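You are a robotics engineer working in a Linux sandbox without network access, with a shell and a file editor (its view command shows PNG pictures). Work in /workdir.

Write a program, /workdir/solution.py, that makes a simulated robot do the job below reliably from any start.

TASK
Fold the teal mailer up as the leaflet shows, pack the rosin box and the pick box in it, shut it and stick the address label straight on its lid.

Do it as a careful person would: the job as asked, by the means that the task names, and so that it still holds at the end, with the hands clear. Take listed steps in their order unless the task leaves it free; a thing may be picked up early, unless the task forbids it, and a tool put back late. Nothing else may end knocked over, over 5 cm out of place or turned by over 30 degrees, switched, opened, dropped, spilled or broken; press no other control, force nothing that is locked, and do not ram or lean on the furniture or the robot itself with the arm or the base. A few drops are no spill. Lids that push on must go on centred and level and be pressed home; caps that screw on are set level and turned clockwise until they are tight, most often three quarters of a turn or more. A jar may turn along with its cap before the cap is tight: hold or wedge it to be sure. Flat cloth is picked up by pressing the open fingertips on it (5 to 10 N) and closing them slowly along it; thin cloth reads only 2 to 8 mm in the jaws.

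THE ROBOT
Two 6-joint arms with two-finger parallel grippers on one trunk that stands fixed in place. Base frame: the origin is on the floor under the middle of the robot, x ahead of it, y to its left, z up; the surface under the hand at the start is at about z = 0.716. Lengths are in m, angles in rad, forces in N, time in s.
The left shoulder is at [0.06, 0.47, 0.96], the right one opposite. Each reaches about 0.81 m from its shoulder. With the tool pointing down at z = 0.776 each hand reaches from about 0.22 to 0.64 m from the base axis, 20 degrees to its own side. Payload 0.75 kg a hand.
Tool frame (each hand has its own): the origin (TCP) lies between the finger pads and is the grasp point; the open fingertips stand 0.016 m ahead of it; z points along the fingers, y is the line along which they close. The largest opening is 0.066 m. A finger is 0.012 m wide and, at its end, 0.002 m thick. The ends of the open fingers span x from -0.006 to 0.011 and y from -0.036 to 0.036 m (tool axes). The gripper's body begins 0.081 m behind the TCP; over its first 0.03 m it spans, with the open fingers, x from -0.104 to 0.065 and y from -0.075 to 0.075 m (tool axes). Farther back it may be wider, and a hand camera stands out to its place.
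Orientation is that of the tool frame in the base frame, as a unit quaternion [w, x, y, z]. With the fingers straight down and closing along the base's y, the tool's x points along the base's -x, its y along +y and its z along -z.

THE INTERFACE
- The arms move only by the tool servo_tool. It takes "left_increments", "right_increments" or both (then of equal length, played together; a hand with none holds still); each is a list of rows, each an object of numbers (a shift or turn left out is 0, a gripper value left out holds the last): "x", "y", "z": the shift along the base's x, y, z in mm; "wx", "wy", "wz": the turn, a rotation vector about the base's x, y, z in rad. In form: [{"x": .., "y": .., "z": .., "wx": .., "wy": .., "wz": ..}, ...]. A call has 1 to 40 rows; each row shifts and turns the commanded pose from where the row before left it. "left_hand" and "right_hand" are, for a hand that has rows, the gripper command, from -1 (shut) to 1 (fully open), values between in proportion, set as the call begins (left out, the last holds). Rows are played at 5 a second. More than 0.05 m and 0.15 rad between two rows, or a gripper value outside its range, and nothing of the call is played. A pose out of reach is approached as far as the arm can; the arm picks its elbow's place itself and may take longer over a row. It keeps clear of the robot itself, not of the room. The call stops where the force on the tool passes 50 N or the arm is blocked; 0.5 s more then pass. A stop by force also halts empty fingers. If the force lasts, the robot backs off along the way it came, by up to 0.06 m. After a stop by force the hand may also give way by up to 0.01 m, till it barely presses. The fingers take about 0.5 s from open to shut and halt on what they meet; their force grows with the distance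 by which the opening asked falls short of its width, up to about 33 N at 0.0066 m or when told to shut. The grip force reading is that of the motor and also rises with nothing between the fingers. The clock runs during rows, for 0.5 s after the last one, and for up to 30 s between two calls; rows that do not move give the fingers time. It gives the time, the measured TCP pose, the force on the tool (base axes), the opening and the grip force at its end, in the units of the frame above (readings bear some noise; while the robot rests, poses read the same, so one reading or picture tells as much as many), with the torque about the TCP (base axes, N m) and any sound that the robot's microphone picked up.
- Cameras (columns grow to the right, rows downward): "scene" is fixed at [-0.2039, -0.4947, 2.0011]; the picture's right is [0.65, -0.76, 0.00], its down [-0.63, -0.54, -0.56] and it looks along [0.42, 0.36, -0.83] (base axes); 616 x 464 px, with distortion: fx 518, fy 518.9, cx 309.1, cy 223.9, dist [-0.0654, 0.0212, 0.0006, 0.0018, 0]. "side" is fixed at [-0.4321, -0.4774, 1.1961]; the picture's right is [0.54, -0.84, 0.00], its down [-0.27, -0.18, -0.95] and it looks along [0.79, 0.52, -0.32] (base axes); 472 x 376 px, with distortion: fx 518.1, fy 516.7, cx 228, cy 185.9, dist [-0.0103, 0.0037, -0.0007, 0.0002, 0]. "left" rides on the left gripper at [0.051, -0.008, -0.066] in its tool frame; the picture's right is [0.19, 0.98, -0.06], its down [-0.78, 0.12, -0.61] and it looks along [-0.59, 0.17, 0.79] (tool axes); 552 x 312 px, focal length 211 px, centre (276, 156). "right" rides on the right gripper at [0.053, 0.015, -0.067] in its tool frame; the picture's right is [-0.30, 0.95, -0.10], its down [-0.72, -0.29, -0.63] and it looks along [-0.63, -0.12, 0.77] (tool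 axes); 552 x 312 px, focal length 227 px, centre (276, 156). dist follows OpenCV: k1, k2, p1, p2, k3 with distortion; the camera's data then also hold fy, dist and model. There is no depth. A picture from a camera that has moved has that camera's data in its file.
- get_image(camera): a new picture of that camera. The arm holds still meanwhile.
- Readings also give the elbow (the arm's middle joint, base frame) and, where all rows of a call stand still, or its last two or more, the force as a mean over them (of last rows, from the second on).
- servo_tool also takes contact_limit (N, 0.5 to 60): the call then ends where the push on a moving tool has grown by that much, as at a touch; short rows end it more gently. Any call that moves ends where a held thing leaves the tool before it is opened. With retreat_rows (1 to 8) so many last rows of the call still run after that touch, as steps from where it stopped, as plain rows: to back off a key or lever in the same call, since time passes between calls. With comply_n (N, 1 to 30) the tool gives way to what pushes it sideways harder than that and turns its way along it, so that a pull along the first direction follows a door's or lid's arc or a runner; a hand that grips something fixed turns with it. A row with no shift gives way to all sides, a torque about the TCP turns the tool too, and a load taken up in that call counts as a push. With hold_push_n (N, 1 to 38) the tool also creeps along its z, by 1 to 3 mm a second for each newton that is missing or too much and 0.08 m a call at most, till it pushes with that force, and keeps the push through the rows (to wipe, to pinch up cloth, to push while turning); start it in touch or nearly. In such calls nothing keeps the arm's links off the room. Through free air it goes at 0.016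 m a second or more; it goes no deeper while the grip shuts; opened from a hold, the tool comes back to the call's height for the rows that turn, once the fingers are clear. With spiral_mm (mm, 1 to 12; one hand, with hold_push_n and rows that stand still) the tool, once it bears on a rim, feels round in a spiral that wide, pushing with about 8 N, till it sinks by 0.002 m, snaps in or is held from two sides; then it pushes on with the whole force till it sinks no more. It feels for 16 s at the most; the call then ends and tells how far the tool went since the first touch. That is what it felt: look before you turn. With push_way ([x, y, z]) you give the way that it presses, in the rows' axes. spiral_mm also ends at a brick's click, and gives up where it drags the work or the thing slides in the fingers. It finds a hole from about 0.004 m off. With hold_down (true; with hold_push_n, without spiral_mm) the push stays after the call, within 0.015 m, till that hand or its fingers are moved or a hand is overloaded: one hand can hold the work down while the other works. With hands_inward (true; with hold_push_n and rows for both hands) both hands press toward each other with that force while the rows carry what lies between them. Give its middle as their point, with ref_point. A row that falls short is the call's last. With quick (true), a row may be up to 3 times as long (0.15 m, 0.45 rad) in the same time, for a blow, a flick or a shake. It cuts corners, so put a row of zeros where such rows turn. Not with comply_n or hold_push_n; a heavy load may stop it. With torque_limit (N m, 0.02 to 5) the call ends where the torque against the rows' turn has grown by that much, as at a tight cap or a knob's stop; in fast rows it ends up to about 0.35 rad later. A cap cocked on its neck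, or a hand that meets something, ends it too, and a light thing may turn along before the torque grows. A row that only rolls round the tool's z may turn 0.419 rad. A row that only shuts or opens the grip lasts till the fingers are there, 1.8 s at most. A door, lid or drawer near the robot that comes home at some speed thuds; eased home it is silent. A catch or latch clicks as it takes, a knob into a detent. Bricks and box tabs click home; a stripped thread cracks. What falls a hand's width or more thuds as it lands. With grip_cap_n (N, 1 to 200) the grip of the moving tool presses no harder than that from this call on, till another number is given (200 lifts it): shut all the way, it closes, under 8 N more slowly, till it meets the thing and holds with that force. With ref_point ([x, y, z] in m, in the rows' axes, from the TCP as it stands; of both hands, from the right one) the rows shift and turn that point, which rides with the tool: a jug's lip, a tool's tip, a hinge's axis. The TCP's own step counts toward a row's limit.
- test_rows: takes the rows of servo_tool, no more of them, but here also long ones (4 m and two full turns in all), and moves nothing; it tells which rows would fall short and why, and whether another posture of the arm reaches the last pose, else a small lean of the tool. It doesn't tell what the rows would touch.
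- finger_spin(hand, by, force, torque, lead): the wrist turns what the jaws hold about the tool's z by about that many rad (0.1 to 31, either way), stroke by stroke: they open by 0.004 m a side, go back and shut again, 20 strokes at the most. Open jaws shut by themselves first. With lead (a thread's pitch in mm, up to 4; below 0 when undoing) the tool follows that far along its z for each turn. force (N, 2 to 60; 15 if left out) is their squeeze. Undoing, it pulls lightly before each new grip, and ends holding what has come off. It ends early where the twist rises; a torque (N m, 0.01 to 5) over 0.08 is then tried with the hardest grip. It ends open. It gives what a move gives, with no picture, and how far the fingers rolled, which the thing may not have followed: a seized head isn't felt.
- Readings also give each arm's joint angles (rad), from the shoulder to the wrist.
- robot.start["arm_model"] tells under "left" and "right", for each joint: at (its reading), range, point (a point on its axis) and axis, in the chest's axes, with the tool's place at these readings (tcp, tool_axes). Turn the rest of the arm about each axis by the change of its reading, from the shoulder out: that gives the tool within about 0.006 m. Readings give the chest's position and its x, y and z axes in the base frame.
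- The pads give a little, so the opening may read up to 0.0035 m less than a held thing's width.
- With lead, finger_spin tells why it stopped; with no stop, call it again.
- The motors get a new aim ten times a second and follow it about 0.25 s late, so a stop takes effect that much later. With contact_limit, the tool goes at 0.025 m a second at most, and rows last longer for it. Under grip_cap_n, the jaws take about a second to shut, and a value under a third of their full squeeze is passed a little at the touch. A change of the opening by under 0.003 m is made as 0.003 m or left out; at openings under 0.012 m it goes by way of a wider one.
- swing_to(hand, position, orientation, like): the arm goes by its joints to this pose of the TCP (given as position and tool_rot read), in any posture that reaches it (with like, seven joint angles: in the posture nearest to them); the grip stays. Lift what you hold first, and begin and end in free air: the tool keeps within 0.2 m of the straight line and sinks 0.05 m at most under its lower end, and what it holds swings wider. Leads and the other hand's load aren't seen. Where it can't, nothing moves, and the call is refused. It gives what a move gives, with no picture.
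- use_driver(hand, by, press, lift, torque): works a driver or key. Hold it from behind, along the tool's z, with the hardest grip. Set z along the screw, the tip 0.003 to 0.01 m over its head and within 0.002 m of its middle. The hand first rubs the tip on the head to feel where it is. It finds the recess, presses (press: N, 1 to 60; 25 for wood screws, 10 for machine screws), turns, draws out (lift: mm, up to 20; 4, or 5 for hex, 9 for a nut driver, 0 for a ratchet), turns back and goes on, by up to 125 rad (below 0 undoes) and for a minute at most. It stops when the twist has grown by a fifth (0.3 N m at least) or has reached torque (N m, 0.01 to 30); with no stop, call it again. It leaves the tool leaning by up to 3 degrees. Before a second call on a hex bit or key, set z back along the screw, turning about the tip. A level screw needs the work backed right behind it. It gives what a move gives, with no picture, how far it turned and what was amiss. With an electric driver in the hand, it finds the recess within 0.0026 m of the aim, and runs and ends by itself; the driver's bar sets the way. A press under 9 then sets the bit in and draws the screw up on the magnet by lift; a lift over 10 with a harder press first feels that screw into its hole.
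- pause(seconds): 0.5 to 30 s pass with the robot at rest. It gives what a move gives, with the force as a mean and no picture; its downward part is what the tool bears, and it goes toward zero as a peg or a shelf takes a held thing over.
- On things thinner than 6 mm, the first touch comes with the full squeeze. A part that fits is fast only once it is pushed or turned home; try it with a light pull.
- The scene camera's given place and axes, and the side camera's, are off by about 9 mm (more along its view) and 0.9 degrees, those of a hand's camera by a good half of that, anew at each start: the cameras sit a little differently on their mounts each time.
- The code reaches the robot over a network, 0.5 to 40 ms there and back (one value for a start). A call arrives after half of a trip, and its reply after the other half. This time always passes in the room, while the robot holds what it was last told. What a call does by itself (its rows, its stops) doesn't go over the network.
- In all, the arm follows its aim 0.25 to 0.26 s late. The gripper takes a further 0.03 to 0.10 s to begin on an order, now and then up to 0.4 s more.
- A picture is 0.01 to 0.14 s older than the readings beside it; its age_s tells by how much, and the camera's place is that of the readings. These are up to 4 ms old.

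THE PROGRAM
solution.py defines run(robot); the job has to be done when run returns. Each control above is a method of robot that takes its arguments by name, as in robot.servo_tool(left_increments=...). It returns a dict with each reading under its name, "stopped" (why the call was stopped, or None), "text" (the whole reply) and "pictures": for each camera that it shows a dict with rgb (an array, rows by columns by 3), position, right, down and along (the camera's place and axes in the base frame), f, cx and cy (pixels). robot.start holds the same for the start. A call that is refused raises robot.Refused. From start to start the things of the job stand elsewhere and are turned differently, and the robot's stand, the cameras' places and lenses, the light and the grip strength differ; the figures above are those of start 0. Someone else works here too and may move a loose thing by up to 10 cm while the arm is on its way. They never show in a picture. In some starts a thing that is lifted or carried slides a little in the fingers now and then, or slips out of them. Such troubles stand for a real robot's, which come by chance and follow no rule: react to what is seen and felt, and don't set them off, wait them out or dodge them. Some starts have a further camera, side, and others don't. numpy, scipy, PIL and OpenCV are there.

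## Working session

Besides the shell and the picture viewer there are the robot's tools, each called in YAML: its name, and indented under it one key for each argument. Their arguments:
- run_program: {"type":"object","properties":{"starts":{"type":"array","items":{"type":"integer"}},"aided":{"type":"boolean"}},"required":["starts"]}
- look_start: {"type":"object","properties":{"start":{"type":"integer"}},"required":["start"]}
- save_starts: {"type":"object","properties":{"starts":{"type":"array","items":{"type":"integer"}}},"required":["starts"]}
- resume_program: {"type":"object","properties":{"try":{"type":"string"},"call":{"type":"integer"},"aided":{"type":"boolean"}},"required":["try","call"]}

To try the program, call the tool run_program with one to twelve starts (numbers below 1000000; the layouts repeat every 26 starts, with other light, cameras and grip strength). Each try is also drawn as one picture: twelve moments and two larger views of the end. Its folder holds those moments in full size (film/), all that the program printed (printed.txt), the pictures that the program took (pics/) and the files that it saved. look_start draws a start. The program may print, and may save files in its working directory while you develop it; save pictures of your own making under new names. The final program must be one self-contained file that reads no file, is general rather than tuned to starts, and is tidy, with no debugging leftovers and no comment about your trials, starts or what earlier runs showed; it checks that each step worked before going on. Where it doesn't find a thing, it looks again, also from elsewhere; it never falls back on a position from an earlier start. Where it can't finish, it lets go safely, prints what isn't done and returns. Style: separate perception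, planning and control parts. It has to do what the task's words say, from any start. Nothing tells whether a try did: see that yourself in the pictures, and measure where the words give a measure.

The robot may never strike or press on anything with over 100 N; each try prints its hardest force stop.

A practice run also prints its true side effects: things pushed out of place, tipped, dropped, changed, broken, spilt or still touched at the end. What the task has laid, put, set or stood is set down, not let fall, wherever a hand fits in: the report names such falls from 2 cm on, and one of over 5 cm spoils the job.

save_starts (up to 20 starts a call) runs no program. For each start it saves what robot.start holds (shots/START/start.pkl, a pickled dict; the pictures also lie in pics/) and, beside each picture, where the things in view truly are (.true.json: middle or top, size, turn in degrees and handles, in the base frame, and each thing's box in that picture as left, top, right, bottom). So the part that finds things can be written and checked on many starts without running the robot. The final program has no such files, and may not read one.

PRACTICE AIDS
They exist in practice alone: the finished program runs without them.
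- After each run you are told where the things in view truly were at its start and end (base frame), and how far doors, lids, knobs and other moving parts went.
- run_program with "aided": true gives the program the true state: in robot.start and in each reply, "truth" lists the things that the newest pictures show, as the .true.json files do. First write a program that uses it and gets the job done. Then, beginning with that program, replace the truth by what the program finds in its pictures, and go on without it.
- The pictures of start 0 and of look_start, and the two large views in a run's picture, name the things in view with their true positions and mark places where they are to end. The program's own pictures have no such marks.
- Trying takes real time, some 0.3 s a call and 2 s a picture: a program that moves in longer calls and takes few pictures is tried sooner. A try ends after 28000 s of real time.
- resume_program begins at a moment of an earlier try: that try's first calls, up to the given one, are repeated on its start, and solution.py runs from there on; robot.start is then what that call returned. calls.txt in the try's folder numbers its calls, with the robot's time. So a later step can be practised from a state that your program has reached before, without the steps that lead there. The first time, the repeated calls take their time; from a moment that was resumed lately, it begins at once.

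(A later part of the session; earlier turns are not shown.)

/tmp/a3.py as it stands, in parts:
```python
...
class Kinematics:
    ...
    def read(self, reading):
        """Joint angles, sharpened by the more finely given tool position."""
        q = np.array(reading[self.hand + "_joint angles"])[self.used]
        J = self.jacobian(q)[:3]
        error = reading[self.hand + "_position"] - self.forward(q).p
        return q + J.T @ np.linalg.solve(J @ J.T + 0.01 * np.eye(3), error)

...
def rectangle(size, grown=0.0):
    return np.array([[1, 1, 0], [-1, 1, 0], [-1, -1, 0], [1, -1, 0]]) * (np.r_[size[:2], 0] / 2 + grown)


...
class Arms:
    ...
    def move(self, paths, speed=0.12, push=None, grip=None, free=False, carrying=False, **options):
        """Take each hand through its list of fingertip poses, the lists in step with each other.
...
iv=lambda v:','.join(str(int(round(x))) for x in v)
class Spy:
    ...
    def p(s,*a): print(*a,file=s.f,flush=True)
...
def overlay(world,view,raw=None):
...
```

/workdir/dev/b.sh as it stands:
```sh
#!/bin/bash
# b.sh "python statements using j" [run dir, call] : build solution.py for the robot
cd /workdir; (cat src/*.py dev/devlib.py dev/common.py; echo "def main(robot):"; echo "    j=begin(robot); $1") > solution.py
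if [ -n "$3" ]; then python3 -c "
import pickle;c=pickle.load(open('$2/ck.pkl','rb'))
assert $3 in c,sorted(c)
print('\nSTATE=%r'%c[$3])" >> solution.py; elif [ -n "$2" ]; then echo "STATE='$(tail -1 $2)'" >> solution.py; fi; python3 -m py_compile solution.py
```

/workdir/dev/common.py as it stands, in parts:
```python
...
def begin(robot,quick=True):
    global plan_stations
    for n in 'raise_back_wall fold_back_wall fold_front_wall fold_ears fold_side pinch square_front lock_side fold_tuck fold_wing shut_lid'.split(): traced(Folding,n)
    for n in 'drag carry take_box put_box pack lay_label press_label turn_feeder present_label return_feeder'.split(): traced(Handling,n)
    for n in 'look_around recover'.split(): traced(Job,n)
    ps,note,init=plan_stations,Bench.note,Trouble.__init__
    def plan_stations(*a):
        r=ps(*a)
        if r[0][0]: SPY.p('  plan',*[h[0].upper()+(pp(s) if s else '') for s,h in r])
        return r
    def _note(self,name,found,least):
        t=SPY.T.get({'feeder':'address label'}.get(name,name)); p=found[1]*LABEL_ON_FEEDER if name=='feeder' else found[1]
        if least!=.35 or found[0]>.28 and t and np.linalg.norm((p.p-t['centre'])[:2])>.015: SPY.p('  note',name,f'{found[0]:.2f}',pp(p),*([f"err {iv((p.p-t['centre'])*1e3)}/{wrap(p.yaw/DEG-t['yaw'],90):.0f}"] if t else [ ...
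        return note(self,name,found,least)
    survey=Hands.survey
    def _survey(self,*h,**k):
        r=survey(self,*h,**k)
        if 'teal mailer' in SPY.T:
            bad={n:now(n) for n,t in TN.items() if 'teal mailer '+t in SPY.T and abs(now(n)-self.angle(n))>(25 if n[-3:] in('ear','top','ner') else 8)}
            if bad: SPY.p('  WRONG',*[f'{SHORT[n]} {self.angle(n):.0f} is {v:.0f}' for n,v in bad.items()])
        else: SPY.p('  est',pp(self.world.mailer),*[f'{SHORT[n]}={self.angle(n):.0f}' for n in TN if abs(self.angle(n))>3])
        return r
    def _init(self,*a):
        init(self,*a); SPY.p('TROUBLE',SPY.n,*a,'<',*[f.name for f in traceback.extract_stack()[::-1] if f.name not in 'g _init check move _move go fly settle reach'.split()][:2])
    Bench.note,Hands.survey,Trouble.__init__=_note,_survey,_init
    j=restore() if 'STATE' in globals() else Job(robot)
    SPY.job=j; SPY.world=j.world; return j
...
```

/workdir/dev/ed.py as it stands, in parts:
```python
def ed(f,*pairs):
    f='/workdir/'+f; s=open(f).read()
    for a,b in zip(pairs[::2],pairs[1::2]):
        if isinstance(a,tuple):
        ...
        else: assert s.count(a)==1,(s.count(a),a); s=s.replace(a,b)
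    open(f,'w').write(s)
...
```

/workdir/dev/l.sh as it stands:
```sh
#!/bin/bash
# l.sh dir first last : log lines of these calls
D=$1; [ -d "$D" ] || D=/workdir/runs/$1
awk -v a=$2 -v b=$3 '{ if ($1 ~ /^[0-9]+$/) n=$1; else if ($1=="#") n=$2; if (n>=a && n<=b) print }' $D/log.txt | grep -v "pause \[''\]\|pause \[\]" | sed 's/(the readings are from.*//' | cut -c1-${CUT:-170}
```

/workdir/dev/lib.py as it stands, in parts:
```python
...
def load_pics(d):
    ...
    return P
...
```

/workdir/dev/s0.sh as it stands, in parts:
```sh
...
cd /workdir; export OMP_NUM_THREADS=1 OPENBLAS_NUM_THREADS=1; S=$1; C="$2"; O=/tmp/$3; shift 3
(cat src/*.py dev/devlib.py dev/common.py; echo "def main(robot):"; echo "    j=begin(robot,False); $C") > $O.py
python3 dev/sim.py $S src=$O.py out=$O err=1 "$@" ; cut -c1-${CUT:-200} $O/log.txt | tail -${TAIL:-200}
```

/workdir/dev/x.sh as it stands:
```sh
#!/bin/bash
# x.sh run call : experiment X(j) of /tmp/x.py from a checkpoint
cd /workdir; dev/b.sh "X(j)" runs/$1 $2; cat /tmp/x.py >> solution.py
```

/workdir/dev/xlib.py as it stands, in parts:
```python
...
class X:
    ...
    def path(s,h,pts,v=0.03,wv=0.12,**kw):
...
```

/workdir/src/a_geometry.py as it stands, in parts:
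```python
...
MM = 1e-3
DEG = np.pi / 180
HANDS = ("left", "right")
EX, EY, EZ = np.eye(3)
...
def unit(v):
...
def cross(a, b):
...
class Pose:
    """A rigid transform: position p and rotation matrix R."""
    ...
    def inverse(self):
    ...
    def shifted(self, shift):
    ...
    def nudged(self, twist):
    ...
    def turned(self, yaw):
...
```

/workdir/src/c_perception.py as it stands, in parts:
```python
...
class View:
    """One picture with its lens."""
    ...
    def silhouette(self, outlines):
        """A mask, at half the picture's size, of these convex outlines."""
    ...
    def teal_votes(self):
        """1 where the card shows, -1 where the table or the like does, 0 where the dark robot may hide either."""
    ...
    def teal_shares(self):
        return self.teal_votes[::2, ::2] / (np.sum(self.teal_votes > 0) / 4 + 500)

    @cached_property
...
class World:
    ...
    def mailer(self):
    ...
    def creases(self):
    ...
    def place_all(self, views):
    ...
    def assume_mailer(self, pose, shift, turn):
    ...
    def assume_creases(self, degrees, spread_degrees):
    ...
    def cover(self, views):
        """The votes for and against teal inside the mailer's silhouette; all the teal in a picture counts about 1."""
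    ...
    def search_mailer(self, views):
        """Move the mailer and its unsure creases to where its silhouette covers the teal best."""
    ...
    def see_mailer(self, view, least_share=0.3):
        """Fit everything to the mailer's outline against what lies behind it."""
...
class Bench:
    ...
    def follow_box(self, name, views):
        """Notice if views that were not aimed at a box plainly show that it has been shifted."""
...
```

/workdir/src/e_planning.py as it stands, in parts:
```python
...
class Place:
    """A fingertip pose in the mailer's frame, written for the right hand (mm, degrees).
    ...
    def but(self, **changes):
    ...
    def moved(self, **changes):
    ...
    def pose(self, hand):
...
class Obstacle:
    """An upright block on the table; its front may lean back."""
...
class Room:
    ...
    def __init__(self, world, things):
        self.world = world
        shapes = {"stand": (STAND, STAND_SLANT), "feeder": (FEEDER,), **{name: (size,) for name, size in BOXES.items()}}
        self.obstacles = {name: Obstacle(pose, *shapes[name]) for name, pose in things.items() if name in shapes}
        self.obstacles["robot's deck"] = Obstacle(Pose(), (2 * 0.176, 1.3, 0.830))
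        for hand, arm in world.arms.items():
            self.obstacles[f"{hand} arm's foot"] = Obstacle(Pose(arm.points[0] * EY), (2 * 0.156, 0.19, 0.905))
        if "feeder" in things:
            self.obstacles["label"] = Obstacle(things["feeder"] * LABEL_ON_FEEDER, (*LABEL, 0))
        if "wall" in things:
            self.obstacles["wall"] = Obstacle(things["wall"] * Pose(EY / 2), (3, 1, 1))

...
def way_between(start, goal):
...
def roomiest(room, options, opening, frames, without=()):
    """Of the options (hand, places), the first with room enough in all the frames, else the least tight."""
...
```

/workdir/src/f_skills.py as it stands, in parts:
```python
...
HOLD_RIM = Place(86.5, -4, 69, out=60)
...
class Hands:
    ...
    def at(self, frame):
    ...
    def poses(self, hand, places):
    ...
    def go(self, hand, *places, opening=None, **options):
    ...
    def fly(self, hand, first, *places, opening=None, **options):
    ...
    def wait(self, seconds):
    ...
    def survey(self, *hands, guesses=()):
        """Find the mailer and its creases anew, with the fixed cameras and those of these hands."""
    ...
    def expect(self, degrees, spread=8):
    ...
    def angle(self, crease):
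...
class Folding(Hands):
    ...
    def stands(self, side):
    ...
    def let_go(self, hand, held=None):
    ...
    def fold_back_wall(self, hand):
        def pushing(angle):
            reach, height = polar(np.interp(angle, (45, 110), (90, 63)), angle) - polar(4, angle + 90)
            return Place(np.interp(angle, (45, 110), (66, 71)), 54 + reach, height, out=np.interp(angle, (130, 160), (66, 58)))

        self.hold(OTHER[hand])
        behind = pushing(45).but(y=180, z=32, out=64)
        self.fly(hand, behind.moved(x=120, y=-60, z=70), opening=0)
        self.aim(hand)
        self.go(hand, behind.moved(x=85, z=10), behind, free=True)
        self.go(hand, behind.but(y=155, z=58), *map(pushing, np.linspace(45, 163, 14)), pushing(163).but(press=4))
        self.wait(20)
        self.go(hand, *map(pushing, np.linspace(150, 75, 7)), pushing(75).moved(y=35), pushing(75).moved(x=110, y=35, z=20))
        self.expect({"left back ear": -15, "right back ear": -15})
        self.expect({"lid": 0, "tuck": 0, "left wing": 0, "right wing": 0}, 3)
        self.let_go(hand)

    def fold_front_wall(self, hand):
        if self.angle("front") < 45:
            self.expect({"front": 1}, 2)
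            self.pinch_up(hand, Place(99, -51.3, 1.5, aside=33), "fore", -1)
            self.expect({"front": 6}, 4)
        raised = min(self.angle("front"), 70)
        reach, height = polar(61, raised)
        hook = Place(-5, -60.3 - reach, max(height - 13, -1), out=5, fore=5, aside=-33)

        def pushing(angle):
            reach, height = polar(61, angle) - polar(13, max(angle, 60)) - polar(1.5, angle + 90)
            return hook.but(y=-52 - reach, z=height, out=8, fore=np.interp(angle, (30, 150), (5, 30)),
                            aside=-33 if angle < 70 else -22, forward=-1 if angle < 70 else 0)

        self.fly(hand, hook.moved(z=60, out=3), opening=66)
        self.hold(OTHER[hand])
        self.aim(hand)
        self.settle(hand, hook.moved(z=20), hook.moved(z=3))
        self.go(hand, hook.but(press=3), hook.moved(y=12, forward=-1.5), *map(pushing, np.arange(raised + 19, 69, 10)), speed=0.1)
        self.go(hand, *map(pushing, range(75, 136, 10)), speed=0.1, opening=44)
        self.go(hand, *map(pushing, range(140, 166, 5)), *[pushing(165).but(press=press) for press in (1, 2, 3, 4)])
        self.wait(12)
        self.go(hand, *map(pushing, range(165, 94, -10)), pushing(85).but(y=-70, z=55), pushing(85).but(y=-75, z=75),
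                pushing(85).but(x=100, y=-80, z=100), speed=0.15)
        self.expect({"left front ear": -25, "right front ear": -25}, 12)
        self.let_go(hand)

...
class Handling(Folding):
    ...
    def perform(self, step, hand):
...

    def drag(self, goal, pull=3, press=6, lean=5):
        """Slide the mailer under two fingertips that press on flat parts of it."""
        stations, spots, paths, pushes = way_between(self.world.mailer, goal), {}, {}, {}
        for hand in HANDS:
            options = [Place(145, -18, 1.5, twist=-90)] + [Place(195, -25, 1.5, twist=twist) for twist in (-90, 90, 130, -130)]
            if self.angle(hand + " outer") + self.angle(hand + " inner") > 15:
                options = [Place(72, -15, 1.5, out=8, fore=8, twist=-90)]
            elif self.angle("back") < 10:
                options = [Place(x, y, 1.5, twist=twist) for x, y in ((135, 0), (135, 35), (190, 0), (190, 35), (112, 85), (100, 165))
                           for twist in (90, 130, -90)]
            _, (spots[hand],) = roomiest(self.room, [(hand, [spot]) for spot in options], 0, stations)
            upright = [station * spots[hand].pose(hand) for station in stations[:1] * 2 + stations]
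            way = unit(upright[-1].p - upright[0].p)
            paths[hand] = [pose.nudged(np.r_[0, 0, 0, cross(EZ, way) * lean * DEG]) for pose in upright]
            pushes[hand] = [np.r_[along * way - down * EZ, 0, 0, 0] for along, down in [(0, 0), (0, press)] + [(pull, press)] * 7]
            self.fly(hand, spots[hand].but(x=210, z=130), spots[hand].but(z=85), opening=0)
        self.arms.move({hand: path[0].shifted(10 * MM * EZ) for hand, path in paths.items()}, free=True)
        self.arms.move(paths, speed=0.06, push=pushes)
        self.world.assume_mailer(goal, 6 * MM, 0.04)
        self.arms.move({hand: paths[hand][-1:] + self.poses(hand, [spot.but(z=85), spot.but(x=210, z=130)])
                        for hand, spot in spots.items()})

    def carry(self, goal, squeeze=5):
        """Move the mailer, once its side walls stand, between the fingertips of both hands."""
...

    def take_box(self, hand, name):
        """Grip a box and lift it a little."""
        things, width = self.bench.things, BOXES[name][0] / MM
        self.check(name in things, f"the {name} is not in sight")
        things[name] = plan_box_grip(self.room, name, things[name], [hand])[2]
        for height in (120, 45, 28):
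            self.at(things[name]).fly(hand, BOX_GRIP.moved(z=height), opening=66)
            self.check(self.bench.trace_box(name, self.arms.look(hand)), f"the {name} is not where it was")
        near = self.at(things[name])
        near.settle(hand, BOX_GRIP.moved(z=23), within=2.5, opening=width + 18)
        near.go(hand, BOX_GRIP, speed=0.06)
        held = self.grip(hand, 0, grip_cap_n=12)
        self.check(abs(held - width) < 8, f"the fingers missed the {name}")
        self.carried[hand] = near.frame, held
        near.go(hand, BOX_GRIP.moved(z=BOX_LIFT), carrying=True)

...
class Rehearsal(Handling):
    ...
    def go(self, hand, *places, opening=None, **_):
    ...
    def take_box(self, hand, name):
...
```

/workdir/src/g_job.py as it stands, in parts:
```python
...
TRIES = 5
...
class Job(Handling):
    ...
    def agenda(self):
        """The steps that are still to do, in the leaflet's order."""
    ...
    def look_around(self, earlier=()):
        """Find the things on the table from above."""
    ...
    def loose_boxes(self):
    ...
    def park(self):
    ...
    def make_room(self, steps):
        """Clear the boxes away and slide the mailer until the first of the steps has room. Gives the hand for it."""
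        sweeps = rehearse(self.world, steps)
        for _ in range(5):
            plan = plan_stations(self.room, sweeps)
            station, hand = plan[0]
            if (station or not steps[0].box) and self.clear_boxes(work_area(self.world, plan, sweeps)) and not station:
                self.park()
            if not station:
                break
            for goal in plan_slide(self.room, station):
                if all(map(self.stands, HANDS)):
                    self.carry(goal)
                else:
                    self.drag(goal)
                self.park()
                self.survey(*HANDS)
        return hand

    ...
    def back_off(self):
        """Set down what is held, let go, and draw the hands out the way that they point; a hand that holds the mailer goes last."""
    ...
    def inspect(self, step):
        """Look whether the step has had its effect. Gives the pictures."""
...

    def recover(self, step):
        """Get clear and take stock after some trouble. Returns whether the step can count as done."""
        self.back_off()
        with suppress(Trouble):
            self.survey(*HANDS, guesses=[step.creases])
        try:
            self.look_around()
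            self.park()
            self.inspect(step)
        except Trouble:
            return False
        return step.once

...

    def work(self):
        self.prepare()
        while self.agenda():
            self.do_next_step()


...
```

```bash
cd /workdir && CUT=150 dev/l.sh 063_start23 176 310; echo; for s in 2 6 13 7 3 19; do n=$(grep '^# [0-9]* fold_ears left' runs/063_start$s/log.txt | head -1 | cut -d' ' -f2); echo "== $s"; dev/l.sh 063_start$s $((n-16)) $((n-6)) | cut -c1-130 | grep front=; done
```

```text
176 R -5,-89,63 |
177 L -146,-1,15 w60.0 |
178 L -146,-2,5 F-2,-3,24 |
179 L -146,-2,5 F-3,-11,32 |
180 L -146,-2,5 F-3,-9,33 |
  see 333/577 374/569 err 2,1/-0.2
184 R -6,-88,6 |
185 R -6,-55,44 e-1,-14,-6 | front=25 LFE=4 LBE=-13 LO=6 LT=5 M408,48,750/-94/tilt11
186 R -9,-7,47 e-4,-8,2 w44.2 | front=90 back=87 LFE=-1 LT=1 M421,50,727/-91
187 R -8,8,29 e-3,-5,4 w43.5 | front=134
189 R 98,-59,109 e-2,0,2 w43.9 | front=79
190 R 223,-72,151 e-2,0,1 w66.0 |
191 L -152,0,105 | M419,50,727/-91
192 L -225,-72,150 w66.0 |
  see 880/1209 888/1227 847/1237 886/1127 err 4,1/-0.0 front+12
  WRONG front 91 is 79
# 196 fold_ears left
197 R 145,-1,16 w60.0 |
198 R 146,-1,6 F0,-1,19 |
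199 R 146,0,5 F-2,-1,28 |
200 R 146,0,5 F0,-2,29 |
  see 584/874 592/900 err 5,1/0.2 front+12
  WRONG front 91 is 79
204 L -100,105,16 w0.0 | M420,50,727/-91
205 L -129,55,12 | LBE=15
206 L -127,57,19 e-3,1,0 w47.7 | LBE=34 RO=2 M420,50,730/-91/tilt2
207 L -68,57,36 e-1,-2,-1 | back=72 LBE=129 M420,50,727/-91
208 L -67,51,37 w8.9 | back=90 LBE=166 LW=1
210 L -146,44,111 w47.9 | LBE=94
211 L -101,-105,16 w0.0 | M420,50,727/-92
212 L -130,-56,11 e-1,-2,0 | LFE=16
213 L -126,-56,19 w47.5 | LFE=40 RO=1 M420,50,729/-92/tilt1
214 L -68,-58,38 | front=68 LFE=128 M420,50,727/-92
215 L -67,-51,39 e0,-1,2 w9.2 | front=90 LFE=166
217 L -146,-44,111 w48.1 | LFE=94
218 L -225,-72,150 w66.0 | front=79 back=82
219 R 152,-1,104 | M419,49,727/-91
220 R 224,-71,151 w66.0 |
  see 916/1200 938/1278 921/1200 902/1299 err 3,1/-0.1 front+6
# 224 fold_ears right
225 L -146,0,15 w60.0 |
226 L -146,0,6 F-1,-3,21 |
227 L -146,0,5 F1,-5,32 |
228 L -146,0,5 F0,-8,32 |
  see 558/755 607/832 err 3,1/-0.1 front+6
232 R 99,105,17 w0.0 |
233 R 129,56,13 e0,2,2 | RBE=13
234 R 126,57,18 e2,1,-1 w47.7 | LO=1 RBE=34 M419,49,729/-91/tilt1
235 R 66,59,37 | back=72 RBE=130 M419,49,727/-91
236 R 67,51,39 e0,1,2 w8.7 | back=90 RBE=166 RW=3 M420,49,728/-91/tilt1
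238 R 145,43,113 e0,0,2 w47.7 | RBE=94 M420,49,727/-91
239 R 100,-105,17 w0.0 |
240 R 128,-56,10 e-1,-2,-1 | RFE=15
241 R 124,-56,18 w47.4 | LO=1 RFE=38 M420,49,729/-91/tilt1
242 R 68,-58,37 | front=68 RFE=125 M420,49,727/-91
243 R 67,-50,38 w8.5 | front=91 RFE=166
245 R 145,-43,112 w47.5 | RFE=94
246 R 226,-72,150 w65.5 | front=78 back=83
247 L -152,2,106 e-1,2,1 | M420,50,727/-91
248 L -226,-72,150 w66.0 |
  see 960/1243 982/1329 987/1306 949/1347 err 2,1/-0.2 front+7
  plan L400,20/-90 R L L R R L L L R
# 252 drag 400,20/-90
253 L -145,-18,85 w0.0 |
254 R 145,-19,85 w0.0 |
255 L -147,-20,10 e-2,-2,-1 R 145,-18,11 |
256 L -114,-45,1 e-1,-2,-1 R 182,-41,1 e6,-4,0 | M399,19,727/-91
257 L -211,-18,130 R 210,-18,130 | M400,19,727/-90
258 L -225,-73,150 w65.5 |
259 R 225,-71,150 w65.7 |
  see 945/1262 954/1245 err 2,1/-0.2 front+6
# 263 fold_side left
# 263 pinch left out
264 L -195,-2,31 e-3,-2,-1 |
  see 487/620 493/619 err 3,2/-0.2
268 L -192,-1,7 |
269 L -193,-3,1 e-1,-3,0 F4,4,18 w66.0 |
270 L -194,-3,1 e-2,-3,2 w65.3 | M398,21,727/-90
271 L -196,-5,0 e-4,-5,0 F2,3,19 w66.0 |
272 L -194,-5,0 e-2,-5,0 F4,4,19 w61.6 | M398,22,727/-90
273 L -190,-4,13 e-6,-4,0 F-12,-11,27 w60.7 | LI=24 M397,20,727/-91
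274 L -190,-4,13 e-5,-4,0 F-10,-9,27 |
275 L -187,-1,74 w65.5 | LI=7 M399,18,727/-91
276 L -194,-8,51 |
277 R 145,-1,15 w59.7 |
278 R 146,0,6 F-1,-1,19 |
279 R 146,1,6 F-4,0,28 |
280 R 146,1,5 F-2,-1,33 | RT=1
  see 443/602 450/605 err 3,1/0.1
284 L -193,-8,6 |
285 L -54,-9,106 e-2,-1,-1 | LT=16 LI=58
286 L -208,-22,137 | back=82 LO=24 LT=4 LI=28
287 L -202,15,62 w13.9 |
288 L -61,15,71 e1,0,-3 F-1,-4,16 | LFE=98 LBE=105 LO=92 LT=40 LI=58
289 L -59,15,68 e3,0,0 F-2,-14,37 w14.3 | LFE=100 LBE=106 LT=66 LI=42
291 L -211,-15,144 w13.9 | front=79 LFE=102? LBE=103? LT=42 LI=37
# 291 square_front left
292 L -36,-58,52 e-1,-2,-1 w43.9 | LFE=94 LBE=94 LO=52
293 L -36,-50,54 | front=80
294 L -119,-49,129 |
# 294 lock_side left
295 L -159,-5,66 w49.9 |
296 L -73,-3,41 | LO=90 LT=68 LI=61 M400,18,727/-91
297 L -85,-3,28 e2,-1,2 w41.8 | LFE=93 LBE=93 LT=70 LI=88
298 L -89,-3,29 e3,0,3 w31.9 | LFE=91 LBE=91 LT=68 LI=99 stopped in row 3 (left hand): the held thing left the tool; the commanded pose is now the mea
299 R 144,3,5 F-3,0,29 | LFE=90 LBE=90
300 L -92,-2,27 e2,0,1 w26.6 | LFE=89 LBE=89 LT=66 LI=107 M400,18,727/-92
301 L -91,-2,32 e4,0,6 w15.1 | front=81 LFE=90 LBE=90 LT=60 LI=120 RO=1 M400,17,729/-92/tilt1
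302 L -92,-2,28 e3,0,2 w16.6 | LT=61 LI=118 M400,17,727/-92
303 L -92,-2,28 e2,0,2 F6,1,16 | LT=62 LI=117
304 L -92,-2,27 e3,0,1 F9,1,20 | LT=66 LI=114
305 L -92,-2,26 e2,0,0 F6,1,22 | LT=67 LI=113 M400,18,727/-92
306 L -92,-3,24 e2,0,-2 F-1,-5,24 | front=82 LT=68 LI=112
307 L -93,-3,24 e2,0,-2 F-1,-4,24 |
308 L -92,-3,30 e3,-1,0 w16.6 | LT=63 LI=117 RO=2 M400,18,730/-92/tilt2
309 L -88,-3,30 w39.8 | LFE=89 LBE=89 LO=89 LT=59 LI=101 M400,18,727/-92
310 L -131,-22,116 e-1,-2,-4 | LFE=87 LO=52 LT=42 LI=68
TROUBLE 310 the tabs did not click into their slots < lock_side fold_side
# 310 recover

== 2
327 R -5,-46,49 e0,-5,-1 | front=59 back=83 LFE=-1 LBE=-17 LO=2 M378,3,734/-84/tilt2
328 R -7,-2,48 e-2,-3,3 w44.1 | front=128 M378,3,730/-84
329 R -8,10,36 e-3,-3,11 F5,-7,17 w43.5 | front=149 LFE=-28 RFE=-28 M380,3,730/-83
331 R 99,-60,108 e-1,-1,2 w44.1 | front=91 LFE=-25 RFE=-25
== 6
218 R -2,-51,43 e3,-9,-7 w66.1 | front=28 LFE=3 LBE=-16 LO=6 LT=3 M390,-119,737/-85/tilt9
219 R -6,-2,46 e-1,-2,1 w44.4 | front=110 LFE=-1 LT=2 M393,-119,719/-85
220 R -8,14,33 e-3,1,9 F1,-4,17 w43.2 | front=145 LFE=-17 RFE=-17
222 R 99,-59,107 w44.1 | front=86 LFE=-8 RFE=-8 RW=1
== 13
== 7
== 3
172 R -6,-51,46 e-1,-9,-4 | front=39 LO=5 LT=2 M396,8,737/-88/tilt7
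173 R -9,-2,51 e-4,-2,6 w44.1 | front=117 LFE=-1 LT=1 M397,8,724/-88
174 R -10,13,38 e-5,0,13 F-1,-3,15 w42.9 | front=145 LFE=-17 RFE=-17
176 R 101,-58,107 w44.1 | front=87 LFE=-10 RFE=-10 M397,7,724/-88
== 19
175 L 5,-46,49 e0,-5,-1 | front=55 RFE=-1 RO=2 M385,75,727/-94/tilt2
176 L 8,0,48 e3,-1,3 w43.9 | front=128 M385,75,723/-94
177 L 10,14,38 e5,1,13 F-2,-7,21 w43.4 | front=146 LFE=-20 RFE=-20 M388,73,723/-95
179 L -99,-61,106 w44.0 | front=89 LFE=-14 LW=1 RFE=-14
```

```bash
cd /workdir && CUT=150 dev/l.sh 063_start0 41 125 | grep -v "^[0-9]* [LR] [-0-9,]* \(e[-0-9,]* \)\?\(w[0-9.]* \)\?|$" | head -70
```

```text
  note stand 1.23 234,548/-90
  note wall 1.14 698,456/-105
  note feeder 0.81 295,-418/-104 err 7,0,2/-2
  note pick box 0.70 486,196/60 err -2,-7,-8/-4
  note rosin box 0.51 394,200/30 err 0,5,-9/-9
  plan R385,0/-106 R L L R400,0/-98 L R L L L R L R385,0/-98 R L
# 55 take_box left pick box
  note pick box 0.99 491,197/63 err 3,-6,-8/-0
  note pick box 1.00 491,198/63 err 3,-5,-8/-1
  note pick box 1.00 490,197/63 err 2,-6,-8/-0
64 L -299,-107,4 e-1,3,-1 w45.9 | P487,201,726/-117
65 L -298,-110,38 | P483,204,760/-116/t1
66 L -386,-186,37 | P503,319,759/-116
# 66 put_box left 510,312/63
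68 L -387,-187,5 | P504,320,726/-116
69 L -386,-187,5 w54.9 | P503,320,726/-116
# 71 take_box left rosin box
  note rosin box 0.86 398,190/39 err 4,-5,-9/0
  note rosin box 0.87 398,191/40 err 4,-4,-9/0
  note rosin box 0.92 398,190/37 err 4,-5,-9/-2
80 L -221,-163,3 e1,0,-2 w38.4 | R394,195,727/-142
81 L -221,-164,37 | R393,196,761/-142
82 L -334,-270,36 e-2,2,-1 | R412,348,760/-102
# 82 put_box left 414,344/77
83 L -333,-270,36 e-2,2,-1 | R411,349,760/-102
84 L -332,-275,3 e0,-2,-2 | R407,351,727/-102
# 87 drag 417,-38/-109
TROUBLE 87 the left hand cannot reach where it has to go < swing drag
# 87 recover
  see 976/1460 978/1460 err 2,-3/-0.7
# 95 look_around
  note feeder 0.88 291,-418/-104 err 3,0,2/-2
  note pick box 0.68 502,312/60 err -1,-8,-8/-4
  note rosin box 0.47 410,352/70 err 3,1,-9/-8
  see 204/1142 141/1148 832/1283 830/1282 err 53,-19/275.1 back+41
  WRONG back 41 is -0
  plan R385,-40/-90 R L R415,0/-90 L R415,0/-98 L L R R L R385,0/-98 R L
# 117 drag 443,-66/149
TROUBLE 117 the left hand cannot reach where it has to go < swing drag
# 117 recover
  see 167/1359 165/1379 159/1292 err 68,-30/249.3 back+34 lid-6 LW-43 RW-12
  WRONG back 34 is -0 LW -43 is 0 RW -12 is 0
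# 125 look_around
```

```bash
cd /workdir && grep -E '^#|plan|TROUBLE' runs/063_start3/log.txt | grep -v "pinch\|square\|lock_\|_box" | cut -c1-110 | head -70
```

```text
TROUBLE 5 the left hand cannot reach where it has to go < swing tour
TROUBLE 7 the left hand cannot reach where it has to go < swing tour
# 39 look_around
  plan R385,20/-90 L L L R L R L L L R L L R L
# 87 drag 385,20/-90
# 98 raise_back_wall left
# 131 fold_back_wall right
# 150 fold_front_wall right
# 183 fold_ears left
# 211 fold_ears right
# 239 fold_side left
# 291 fold_side right
# 340 pack left pick box
# 369 pack left rosin box
# 397 fold_tuck left
  plan R385,0/-90 L L R L
# 418 carry 385,0/-90
  plan R385,0/-90 L L R L
# 428 carry 385,0/-90
  plan R385,0/-90 L L R L
# 438 carry 385,0/-90
  plan R385,0/-90 L L R L
# 448 carry 385,0/-90
  plan R385,0/-90 L L R L
# 458 carry 385,0/-90
# 468 fold_wing right
  plan L385,0/-90 L R L
# 489 carry 385,0/-90
  plan L385,0/-90 L R L
# 499 carry 385,0/-90
  plan L385,0/-90 L R L
# 509 carry 385,0/-90
  plan L385,0/-90 L R L
# 519 carry 385,0/-90
  plan L385,0/-90 L R L
# 529 carry 385,0/-90
# 539 fold_wing left
  plan L385,0/-90 R L
# 561 carry 385,0/-90
  plan L385,0/-90 R L
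# 571 carry 385,0/-90
  plan L385,0/-90 R L
# 581 carry 385,0/-90
  plan L385,0/-90 R L
# 591 carry 385,0/-90
  plan L385,0/-90 R L
# 601 carry 385,0/-90
# 611 shut_lid left
  plan R385,0/-90 L
# 631 carry 385,0/-90
  plan R385,0/-90 L
# 641 carry 385,0/-90
  plan R385,0/-90 L
# 651 carry 385,0/-90
  plan R385,0/-90 L
# 661 carry 385,0/-90
  plan R385,0/-90 L
# 671 carry 385,0/-90
# 681 lay_label right
TROUBLE 686 a move was cut short < take_label lay_label
# 686 recover
# 694 look_around
  plan R385,0/-90 L
# 716 carry 385,0/-90
  plan R385,0/-90 L
# 726 carry 385,0/-90
  plan R385,0/-90 L
# 736 carry 385,0/-90
  plan R385,0/-90 L
# 746 carry 385,0/-90
```

```bash
cd /workdir && CUT=150 dev/l.sh 063_start3 414 440; cat dev/lib.py
```

```text
414 R 227,-72,149 e2,0,-1 w66.1 |
  see 764/907 768/895 781/923 781/923 err -2,-2/0.4 front+9 lid+5 RW+4
  WRONG front 98 is 90
  plan R385,0/-90 L L R L
# 418 carry 385,0/-90
419 L -104,-12,37 w55.9 |
420 R 104,-13,38 w55.9 |
421 L -88,-36,40 e2,2,2 R 102,-33,38 | front=89 RT=93 RI=86 M410,1,724/-91 R411,34,736/88 P409,-22,735/-90
422 L -148,-11,101 e2,1,1 R 151,-12,100 |
423 L -224,-72,149 w66.1 |
424 R 225,-73,149 w66.1 |
  see 824/966 822/952 err -2,-1/0.6 front+9 lid+5 RW+4
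  WRONG front 98 is 89
  plan R385,0/-90 L L R L
# 428 carry 385,0/-90
429 L -105,-12,37 w55.9 |
430 R 104,-13,37 w55.9 |
431 L -95,-36,39 R 95,-35,39 | back=90 M410,2,724/-90 R411,35,736/88 P409,-21,735/-90
432 L -148,-12,101 e2,0,1 R 151,-13,99 |
433 L -224,-73,150 w66.1 |
434 R 226,-72,150 w66.1 |
  see 762/901 783/917 err -2,-2/-0.0 front+9 lid+5 RW+4
  WRONG front 98 is 89
  plan R385,0/-90 L L R L
# 438 carry 385,0/-90
439 L -103,-13,37 w55.9 |
440 R 105,-13,37 w55.9 |
import glob,pickle,sys,json,os
src=''.join(open(f).read() for f in sorted(glob.glob('/workdir/src/*.py')))+open('/workdir/dev/devlib.py').read()
exec(compile(src,'all','exec'),globals())
def load_pics(d):
    P=pickle.load(open(f'/workdir/{d}/pics.pkl' if d[0]!='/' else d+'/pics.pkl','rb'))
    for p in P:
        if p['data']['rgb'].ndim<3: p['data']['rgb']=cv2.imdecode(p['data']['rgb'],1)
        p['world']=thaw(pickle.loads(p['world']))
    return P
def load_ck(d,n=None):
    c=pickle.load(open(f'/workdir/{d}/ck.pkl','rb')); n,T,o=pickle.loads(zlib.decompress(base64.b64decode(c[max(c) if n is None else n]))); return T,thaw(o)
def views_of(d):
    P=load_pics(d); T,j=load_ck(d); W=j.world; out=[]
    for p in P:
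        v=View(p['camera'],p['data']); w=p['world']; s=W.state.copy()
        for h in HANDS: s[W.at[h,'drift']]=0
        w.state=s; w.place(v); v.n=p['n']; out.append(v)
    return out,W,T
S12=(0,2,3,5,6,7,13,15,16,19,23,25)

def allck(d):
    c=pickle.load(open(f'{d}/ck.pkl','rb'))
    def get(n):
        if n in c: r=pickle.loads(zlib.decompress(base64.b64decode(c[n]))); return r[1],thaw(r[2])
    return get,sorted(c)
```

```bash
cd /workdir && for d in runs/06[0-3]_*; do awk -v d=$d '/^#/{c=($3=="carry"||$3=="drag"); if(c) printf "\n%s %s %s from %s ->", d,$3,$4,m} {for(i=1;i<=NF;i++) if($i ~ /^M[0-9]/){m=$i; if(c) printf " %s",m}}' $d/log.txt | uniq | head -14; done | sed 's/runs\///; s/,7[0-9][0-9]\//\//g' | grep . | cut -c1-110; grep -n "def hand_hull" -A22 src/b_models.py
```

```text
063_start0 drag 417,-38/-109 from M327,-73/-140 ->
063_start0 drag 443,-66/149 from M327,-73/-140 ->
063_start0 drag 450,-71/-106 from M327,-73/-140 ->
063_start13 drag 340,20/-90 from M328,12/-102 -> M334,21/-90 M334,21/-91
063_start13 drag 400,80/-98 from M335,21/-91 -> M397,80/-99
063_start13 drag 400,80/-98 from M416,70/-101 -> M395,83/-98 M396,82/-98
063_start13 drag 370,40/-90 from M401,80/-99 -> M369,40/-90 M369,40/-91
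063_start19 drag 385,80/-98 from M309,104/-87 -> M380,79/-94
063_start19 drag 370,100/-82 from M388,72/-94 -> M375,95/-84
063_start19 drag 400,20/-82 from M378,91/-85 -> M372,104/-88 M395,35/-84
063_start19 carry 400,20/-90 from M409,39/-86 -> M409,17/-90 M409,16/-90
063_start2 drag 355,-60/-90 from M346,-91/-128 -> M359,-70/-106 M359,-69/-106
063_start2 drag 355,-60/-90 from M359,-69/-106 -> M356,-62/-97
063_start2 drag 355,-60/-90 from M356,-62/-97 -> M353,-60/-93
063_start2 drag 385,20/-82 from M339,-52/-85 -> M370,1/-84 M371,1/-84
063_start23 drag 400,40/-98 from M343,6/-114 -> M395,38/-101 M395,37/-101
063_start23 drag 400,40/-98 from M395,37/-101 -> M397,40/-98
063_start23 drag 400,20/-90 from M420,50/-91 -> M399,19/-91 M400,19/-90
063_start3 drag 385,20/-90 from M329,-173/-88 -> M380,4/-91
063_start3 carry 385,0/-90 from M410,7/-92 -> M410,1/-91
063_start3 carry 385,0/-90 from M410,1/-91 -> M410,2/-90
063_start3 carry 385,0/-90 from M410,2/-90 -> M409,1/-90
063_start3 carry 385,0/-90 from M409,1/-90 ->
063_start3 carry 385,0/-90 from M410,0/-90 -> M410,2/-90
063_start3 carry 385,0/-90 from M410,2/-90 -> M410,0/-90 M410,1/-90
063_start3 carry 385,0/-90 from M410,1/-90 -> M410,0/-90
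063_start3 carry 385,0/-90 from M410,0/-90 -> M409,1/-90
063_start3 carry 385,0/-90 from M409,1/-90 ->
063_start3 carry 385,0/-90 from M411,1/-90 -> M411,2/-90
063_start3 carry 385,0/-90 from M411,2/-90 ->
063_start3 carry 385,0/-90 from M411,2/-90 -> M411,1/-89
063_start6 drag 366,-116/-84 from M290,-133/-85 -> M354,-121/-85
063_start6 drag 325,-100/-82 from M354,-121/-85 -> M333,-104/-83
063_start6 drag 370,-120/-90 from M333,-101/-81 -> M358,-116/-86
063_start6 drag 370,-120/-90 from M358,-116/-86 -> M368,-123/-89
063_start6 drag 370,-120/-90 from M368,-123/-89 -> M369,-123/-90 M370,-123/-90
063_start6 drag 370,0/-90 from M392,-119/-85 -> M378,-27/-91
063_start6 drag 314,-12/-90 from M378,-27/-91 -> M353,-21/-93
063_start6 drag 370,0/-90 from M353,-21/-93 -> M366,-4/-91
063_start6 drag 370,0/-90 from M366,-4/-91 -> M369,-1/-90 M370,-1/-90
063_start6 carry 355,0/-82 from M381,3/-86 -> M383,1/-82
063_start6 carry 355,0/-82 from M383,1/-82 -> M383,0/-82
063_start6 carry 355,0/-82 from M383,0/-82 -> M382,0/-82
063_start6 carry 355,0/-82 from M382,0/-82 ->
063_start7 drag 372,27/-87 from M283,-7/-63 -> M367,26/-85
063_start7 drag 340,60/-90 from M367,26/-85 -> M342,57/-90
063_start7 drag 370,-20/-90 from M341,54/-92 -> M367,-16/-90
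063_start7 drag 370,-20/-90 from M377,-11/-89 -> M368,-24/-90
063_start7 drag 340,0/-90 from M371,-23/-90 -> M343,-2/-90 M343,-3/-90
063_start7 carry 340,20/-90 from M354,-5/-93 -> M353,18/-90
063_start7 carry 340,20/-90 from M353,18/-90 ->
124:def hand_hull(opening):
125-    """Points on the outside of a hand, in the fingertips' frame."""
126-    half = opening / 2 / MM
127-    points = [(x, half + y, -back) for back, y, xs in ((0, 1, (-5, 5)), (20, 10, (-12, 9)), (40, 19, (-19, 13)), (60, 27, (-26, 18)))
128-              for x in xs]
129-    points += [(x, y, z) for x in (-20, 20) for y in (15, 45, 75) for z in (-88, -112)]
130-    points += [(63, 22, z) for z in (-84, -103)]
131-    points += [(x, 25, z) for x in (-60, -90, -117) for z in (-109, -150)]
132-    points += [(x, 25, z) for x in (-25, 25) for z in (-150, -180, -210, -240)]
133-    return np.vstack([points, np.multiply(points, [1, -1, 1])]) * MM
134-
135-
136-# The mailer's frame: origin in the middle of its floor, in the card's middle plane;
137-# x to its right, y toward the lid, z up. The die cut is given in millimetres.
138-CARD = 3 * MM
139-
140-
141-class Panel:
142-    def __init__(self, parent, pivot, axis, outline):
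143-        outline = np.array(outline, float)
144-        if cv2.contourArea(outline.astype(np.float32), oriented=True) < 0:
145-            outline = outline[::-1]
146-        self.parent = parent
```

```bash
cd /workdir && cat > /tmp/t.py <<'E'
exec(open('dev/lib.py').read())
P=load_pics('runs/063_start0'); print([(p['n'],p['camera'][:2]) for p in P if 105<p['n']<118])
Q=[p for p in P if 114<=p['n']<=117]
views=[View(p['camera'],p['data']) for p in Q]
for guess in ({}, {'back':2}):
    w=copy.deepcopy(Q[0]['world']); w.assume_creases(guess,12); w.place_all(views)
    pp=lambda p:f"{iv(p.p[:2]*1e3)}/{p.yaw/DEG:.0f}"
    print(pp(w.mailer),w.cover(views).sum()/4, np.sqrt(np.diag(w.cov))[w.at['mailer']].round(4))
    w.search_mailer(views); print(pp(w.mailer),w.creases['back']/DEG,w.cover(views).sum()/4)
    print([w.see_mailer(v) for v in views],pp(w.mailer),w.creases['back']/DEG,w.cover(w.place_all(views)).sum()/4)
print(Q[0]['truth']['teal mailer'])
E
python3 /tmp/t.py; dev/l.sh 063_start0 87 96 | cut -c1-150
```

```text
[(106, 'ri'), (108, 'ri'), (110, 'sc'), (111, 'si'), (114, 'sc'), (115, 'si'), (116, 'le'), (117, 'ri')]
329,-76/-141 -0.18592565136694644 [0.0027 0.0028 0.0027 0.0001 0.0001 0.0051]
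380,-92/135 41.0 0.3886432363404219
[(60, 335), (62, 343), (28, 244), (54, 220)] 380,-92/135 41.0 0.3886432363404219
329,-76/-141 0.19885121963395055 [0.0027 0.0028 0.0027 0.0001 0.0001 0.0051]
343,-69/-141 -1.9600000000000002 0.24386938312673334
[(256, 354), (165, 353), (255, 279), (151, 291)] 331,-75/-141 -0.0701801186499252 0.21839887216790435
{'name': 'teal mailer', 'centre': [0.327, -0.073, 0.718], 'size': [0.186, 0.108, 0.003], 'yaw': -140.0, 'tilt': 0, 'foot_top_z': [0.716, 0.719]}
87 L -332,-272,124 |
# 87 drag 417,-38/-109
TROUBLE 87 the left hand cannot reach where it has to go < swing drag
# 87 recover
88 L -341,-262,208 w66.0 |
89 L -216,-308,259 e-1,2,-1 |
90 R 164,154,343 |
91 R 164,153,259 |
  see 976/1460 978/1460 err 2,-3/-0.7
# 95 look_around
96 L -184,-207,209 |
```

```bash
cd /workdir && cat >> /tmp/t.py <<'E'
print([round(float(w.cover([v]).sum()),2) for v in views],[int((v.teal_votes>0).sum()/4) for v in views])
ims=[cv2.resize(np.ascontiguousarray(overlay(w,v)),(520,360)) for v in views]
cv2.imwrite('v/a.png',np.vstack([np.hstack(ims[:2]),np.hstack(ims[2:])]))
E
python3 /tmp/t.py | tail -1
```

```text
[0.79, 0.35, 0.91, -1.17] [2644, 1635, 5703, 1680]
```

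View /workdir/v/a.png

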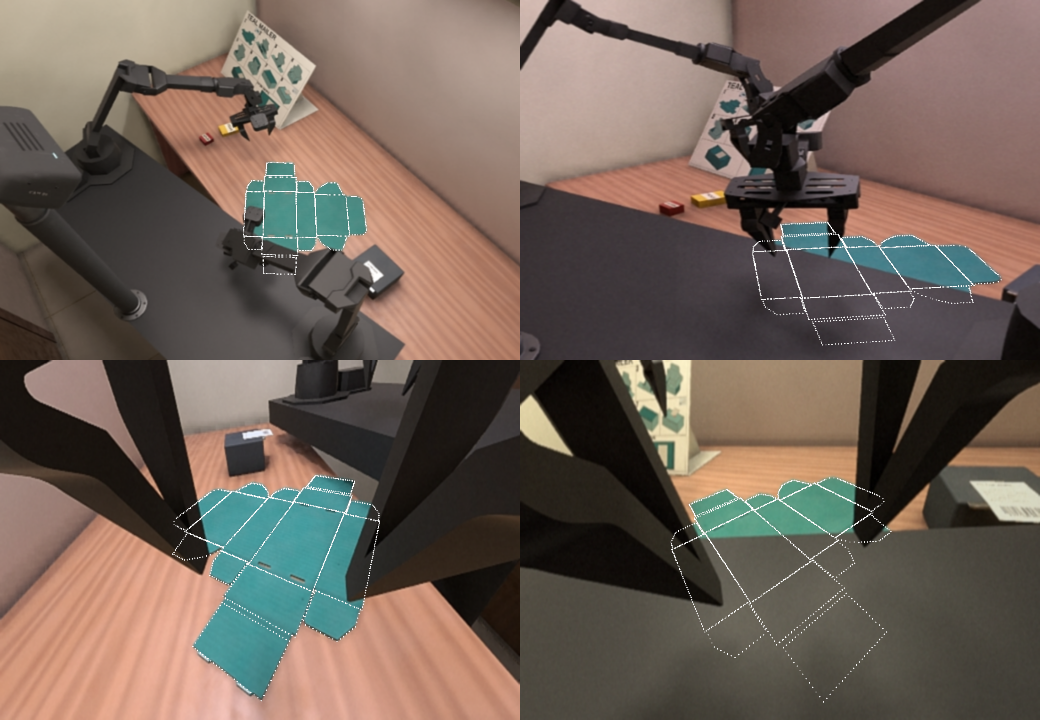

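```bash
cd /workdir && cp -r src /tmp/src_bak5 && cat dev/ed.py && sed -n 172,204p src/b_models.py && grep -n "def rectangle" -A6 src/*.py
```

```text
def ed(f,*pairs):
    f='/workdir/'+f; s=open(f).read()
    for a,b in zip(pairs[::2],pairs[1::2]):
        if isinstance(a,tuple):
            assert s.count(a[0])==1,(s.count(a[0]),a[0]); i=s.index(a[0]); k=s.index(a[1],i+1) if a[1] else len(s); s=s[:i]+b+s[k:]
        else: assert s.count(a)==1,(s.count(a),a); s=s.replace(a,b)
    open(f,'w').write(s)
S='src/f_skills.py'; J,P,C,PL,M='src/g_job.py','src/c_perception.py','src/d_control.py','src/e_planning.py','src/b_models.py'
import sys; exec(sys.stdin.read())
                ("wing", "lid", [(82, 119), (93, 121), (105, 128), (115, 137), (134.3, 163),
                                 (134.3, 196), (82, 213)])):
            panels[f"{side} {name}"] = Panel(parent, (sign * outline[0][0], 0), -sign * EY,
                                             [(sign * x, y) for x, y in outline])
    return panels


PANELS = die_cut()
CREASES = [name for name in PANELS if name != "floor"]


# The other things: footprint and height in metres. The boxes' sizes vary by about a tenth.
BOXES = {"rosin box": (0.040, 0.040, 0.022), "pick box": (0.046, 0.076, 0.021)}
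LABEL = (0.060, 0.085)
FEEDER = (0.120, 0.118, 0.075)
LABEL_ON_FEEDER = Pose([0, -0.040, FEEDER[2]])
STAND = (0.420, 0.193, 0.265)
STAND_SLANT = 28 * DEG


def rectangle(size, grown=0.0):
    return np.array([[1, 1, 0], [-1, 1, 0], [-1, -1, 0], [1, -1, 0]]) * (np.r_[size[:2], 0] / 2 + grown)


def panel_poses(floor, angles):
    """Where each panel's flat coordinates go for these crease angles."""
    poses = {"floor": floor}
    for name in CREASES:
        panel = PANELS[name]
        poses[name] = poses[panel.parent] * Pose.about(panel.pivot, panel.axis, angles.get(name, 0.0))
    return poses


src/b_models.py:192:def rectangle(size, grown=0.0):
src/b_models.py-193-    return np.array([[1, 1, 0], [-1, 1, 0], [-1, -1, 0], [1, -1, 0]]) * (np.r_[size[:2], 0] / 2 + grown)
src/b_models.py-194-
src/b_models.py-195-
src/b_models.py-196-def panel_poses(floor, angles):
src/b_models.py-197-    """Where each panel's flat coordinates go for these crease angles."""
src/b_models.py-198-    poses = {"floor": floor}
```

```bash
cd /workdir && python3 dev/ed.py <<'E'
ed(M,'STAND_SLANT = 28 * DEG\n','STAND_SLANT = 28 * DEG\nDECK = (0.352, 1.3, 0.830)  # the block that bears the arms, around the base frame\'s origin\n')
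ed(PL,'Obstacle(Pose(), (2 * 0.176, 1.3, 0.830))','Obstacle(Pose(), DECK)')
ed(P,'''        return self.teal_votes[::2, ::2] / (np.sum(self.teal_votes > 0) / 4 + 500)
''','''        beside_deck = self.silhouette([rectangle(DECK) + DECK[2] * EZ]) == 0
        return beside_deck * self.teal_votes[::2, ::2] / (np.sum(self.teal_votes > 0) / 4 + 500)
''')
ed(S,('    def drag(self','    def take_box(self, hand, name):\n        """Grip'),'''    def drag_tracks(self, hand):
        """Ways for a hand down to parts of the mailer that can be pressed on."""
        if self.angle("back") < 10:
            spots = [Place(x, y, 1.5, twist=twist) for x, y in ((135, 0), (135, 35), (190, 0), (190, 35), (112, 85), (100, 165))
                     for twist in (90, 130, -90)]
            return [[spot.but(z=130), spot.but(z=85), spot] for spot in spots]
        if self.stands(hand):
            spots = [HOLD_RIM]
        elif self.angle(hand + " outer") + self.angle(hand + " inner") > 15:
            spots = [Place(72, -15, 1.5, out=8, fore=8, twist=-90)]
        else:
            spots = [Place(145, -18, 1.5, twist=-90)] + [Place(195, -25, 1.5, twist=twist) for twist in (-90, 90, 130, -130)]
        return [[spot.but(x=210, z=130), spot.but(z=85), spot] for spot in spots]

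    def drag(self, goal, pull=3, press=6, lean=5):
        """Slide the mailer under two fingertips."""
        stations, tracks, paths, pushes = way_between(self.world.mailer, goal), {}, {}, {}
        for hand in HANDS:
            _, tracks[hand] = roomiest(self.room, [(hand, track) for track in self.drag_tracks(hand)], 0, stations)
            upright = [station * tracks[hand][-1].pose(hand) for station in stations[:1] * 2 + stations]
            way = unit(upright[-1].p - upright[0].p)
            paths[hand] = [pose.nudged(np.r_[0, 0, 0, cross(EZ, way) * lean * DEG]) for pose in upright]
            pushes[hand] = [np.r_[along * way - down * EZ, 0, 0, 0] for along, down in [(0, 0), (0, press)] + [(pull, press)] * 7]
            self.fly(hand, *tracks[hand][:2], opening=0)
        self.arms.move({hand: path[0].shifted(10 * MM * EZ) for hand, path in paths.items()}, free=True)
        self.arms.move(paths, speed=0.06, push=pushes)
        self.world.assume_mailer(goal, 6 * MM, 0.04)
        self.arms.move({hand: paths[hand][-1:] + self.poses(hand, track[1::-1]) for hand, track in tracks.items()})

''',
('''        self.go(hand, *map(pushing, range(75, 136, 10))''','''        self.let_go(hand)

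    def fold_ears'''),'''        way_in, way_out = [], [pushing(85).but(y=-70, z=55), pushing(85).but(y=-78, z=75), pushing(85).but(x=100, y=-80, z=100)]
        for _ in range(3):
            before = self.world.mailer
            self.go(hand, *way_in, *map(pushing, range(75, 136, 10)), speed=0.1, opening=44)
            self.go(hand, *map(pushing, range(140, 166, 5)), *[pushing(165).but(press=press) for press in (1, 2, 3, 4)])
            self.wait(12)
            self.go(hand, *map(pushing, range(165, 94, -10)), *way_out, speed=0.15)
            self.expect({"front": 87, "left front ear": -20, "right front ear": -20}, 12)
            self.survey(hand)
            if before.inverse()(self.world.mailer.p)[1] < 8 * MM:   # else the mailer gave way, and the push fell short
                break
            way_in = [way_out[1].moved(y=-15, z=5), way_out[0].moved(y=-18, z=-5)]
''')
ed(J,'''                if all(map(self.stands, HANDS)):
                    self.carry(goal)
                else:
                    self.drag(goal)
''','''                self.drag(goal)
''',
('    def recover(self','    def work(self'),'''    def recover(self, step, begun):
        """Get clear and take stock after some trouble. Returns whether the step can count as done."""
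        self.back_off()
        with suppress(Trouble):
            self.survey(*HANDS, guesses=[step.creases] * begun)
        try:
            self.look_around()
            self.park()
            return begun and bool(self.inspect(step)) and step.once
        except Trouble:
            return False

    def do_next_step(self):
        begun = False
        for tries_left in reversed(range(TRIES)):
            steps = self.agenda()
            try:
                hand = self.make_room(steps)
                begun = True
                self.perform(steps[0], hand)
                views = self.inspect(steps[0])
                for name in set(self.loose_boxes()) - {steps[0].box}:
                    self.bench.follow_box(name, views)
                break
            except Trouble as trouble:
                if not tries_left:
                    raise
                print(f"Trying again to {steps[0].words}: {trouble}.")
                if self.recover(steps[0], begun):
                    break
        self.done += 1

''')
ed('dev/common.py','drag carry take_box','drag take_box')
E
cat > /tmp/x.py <<'E'
def X(j):
    for dx,dy,dyaw in ((25,0,0),(-35,0,0),(10,-30,0),(0,0,-8),(0,25,8)):
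        m=j.world.mailer
        j.drag(m.shifted(np.array([dx,dy,0])*MM).turned(dyaw*DEG)); j.park(); j.survey(*HANDS)
E
dev/x.sh 063_start13 416
```

```text
(no output)
```

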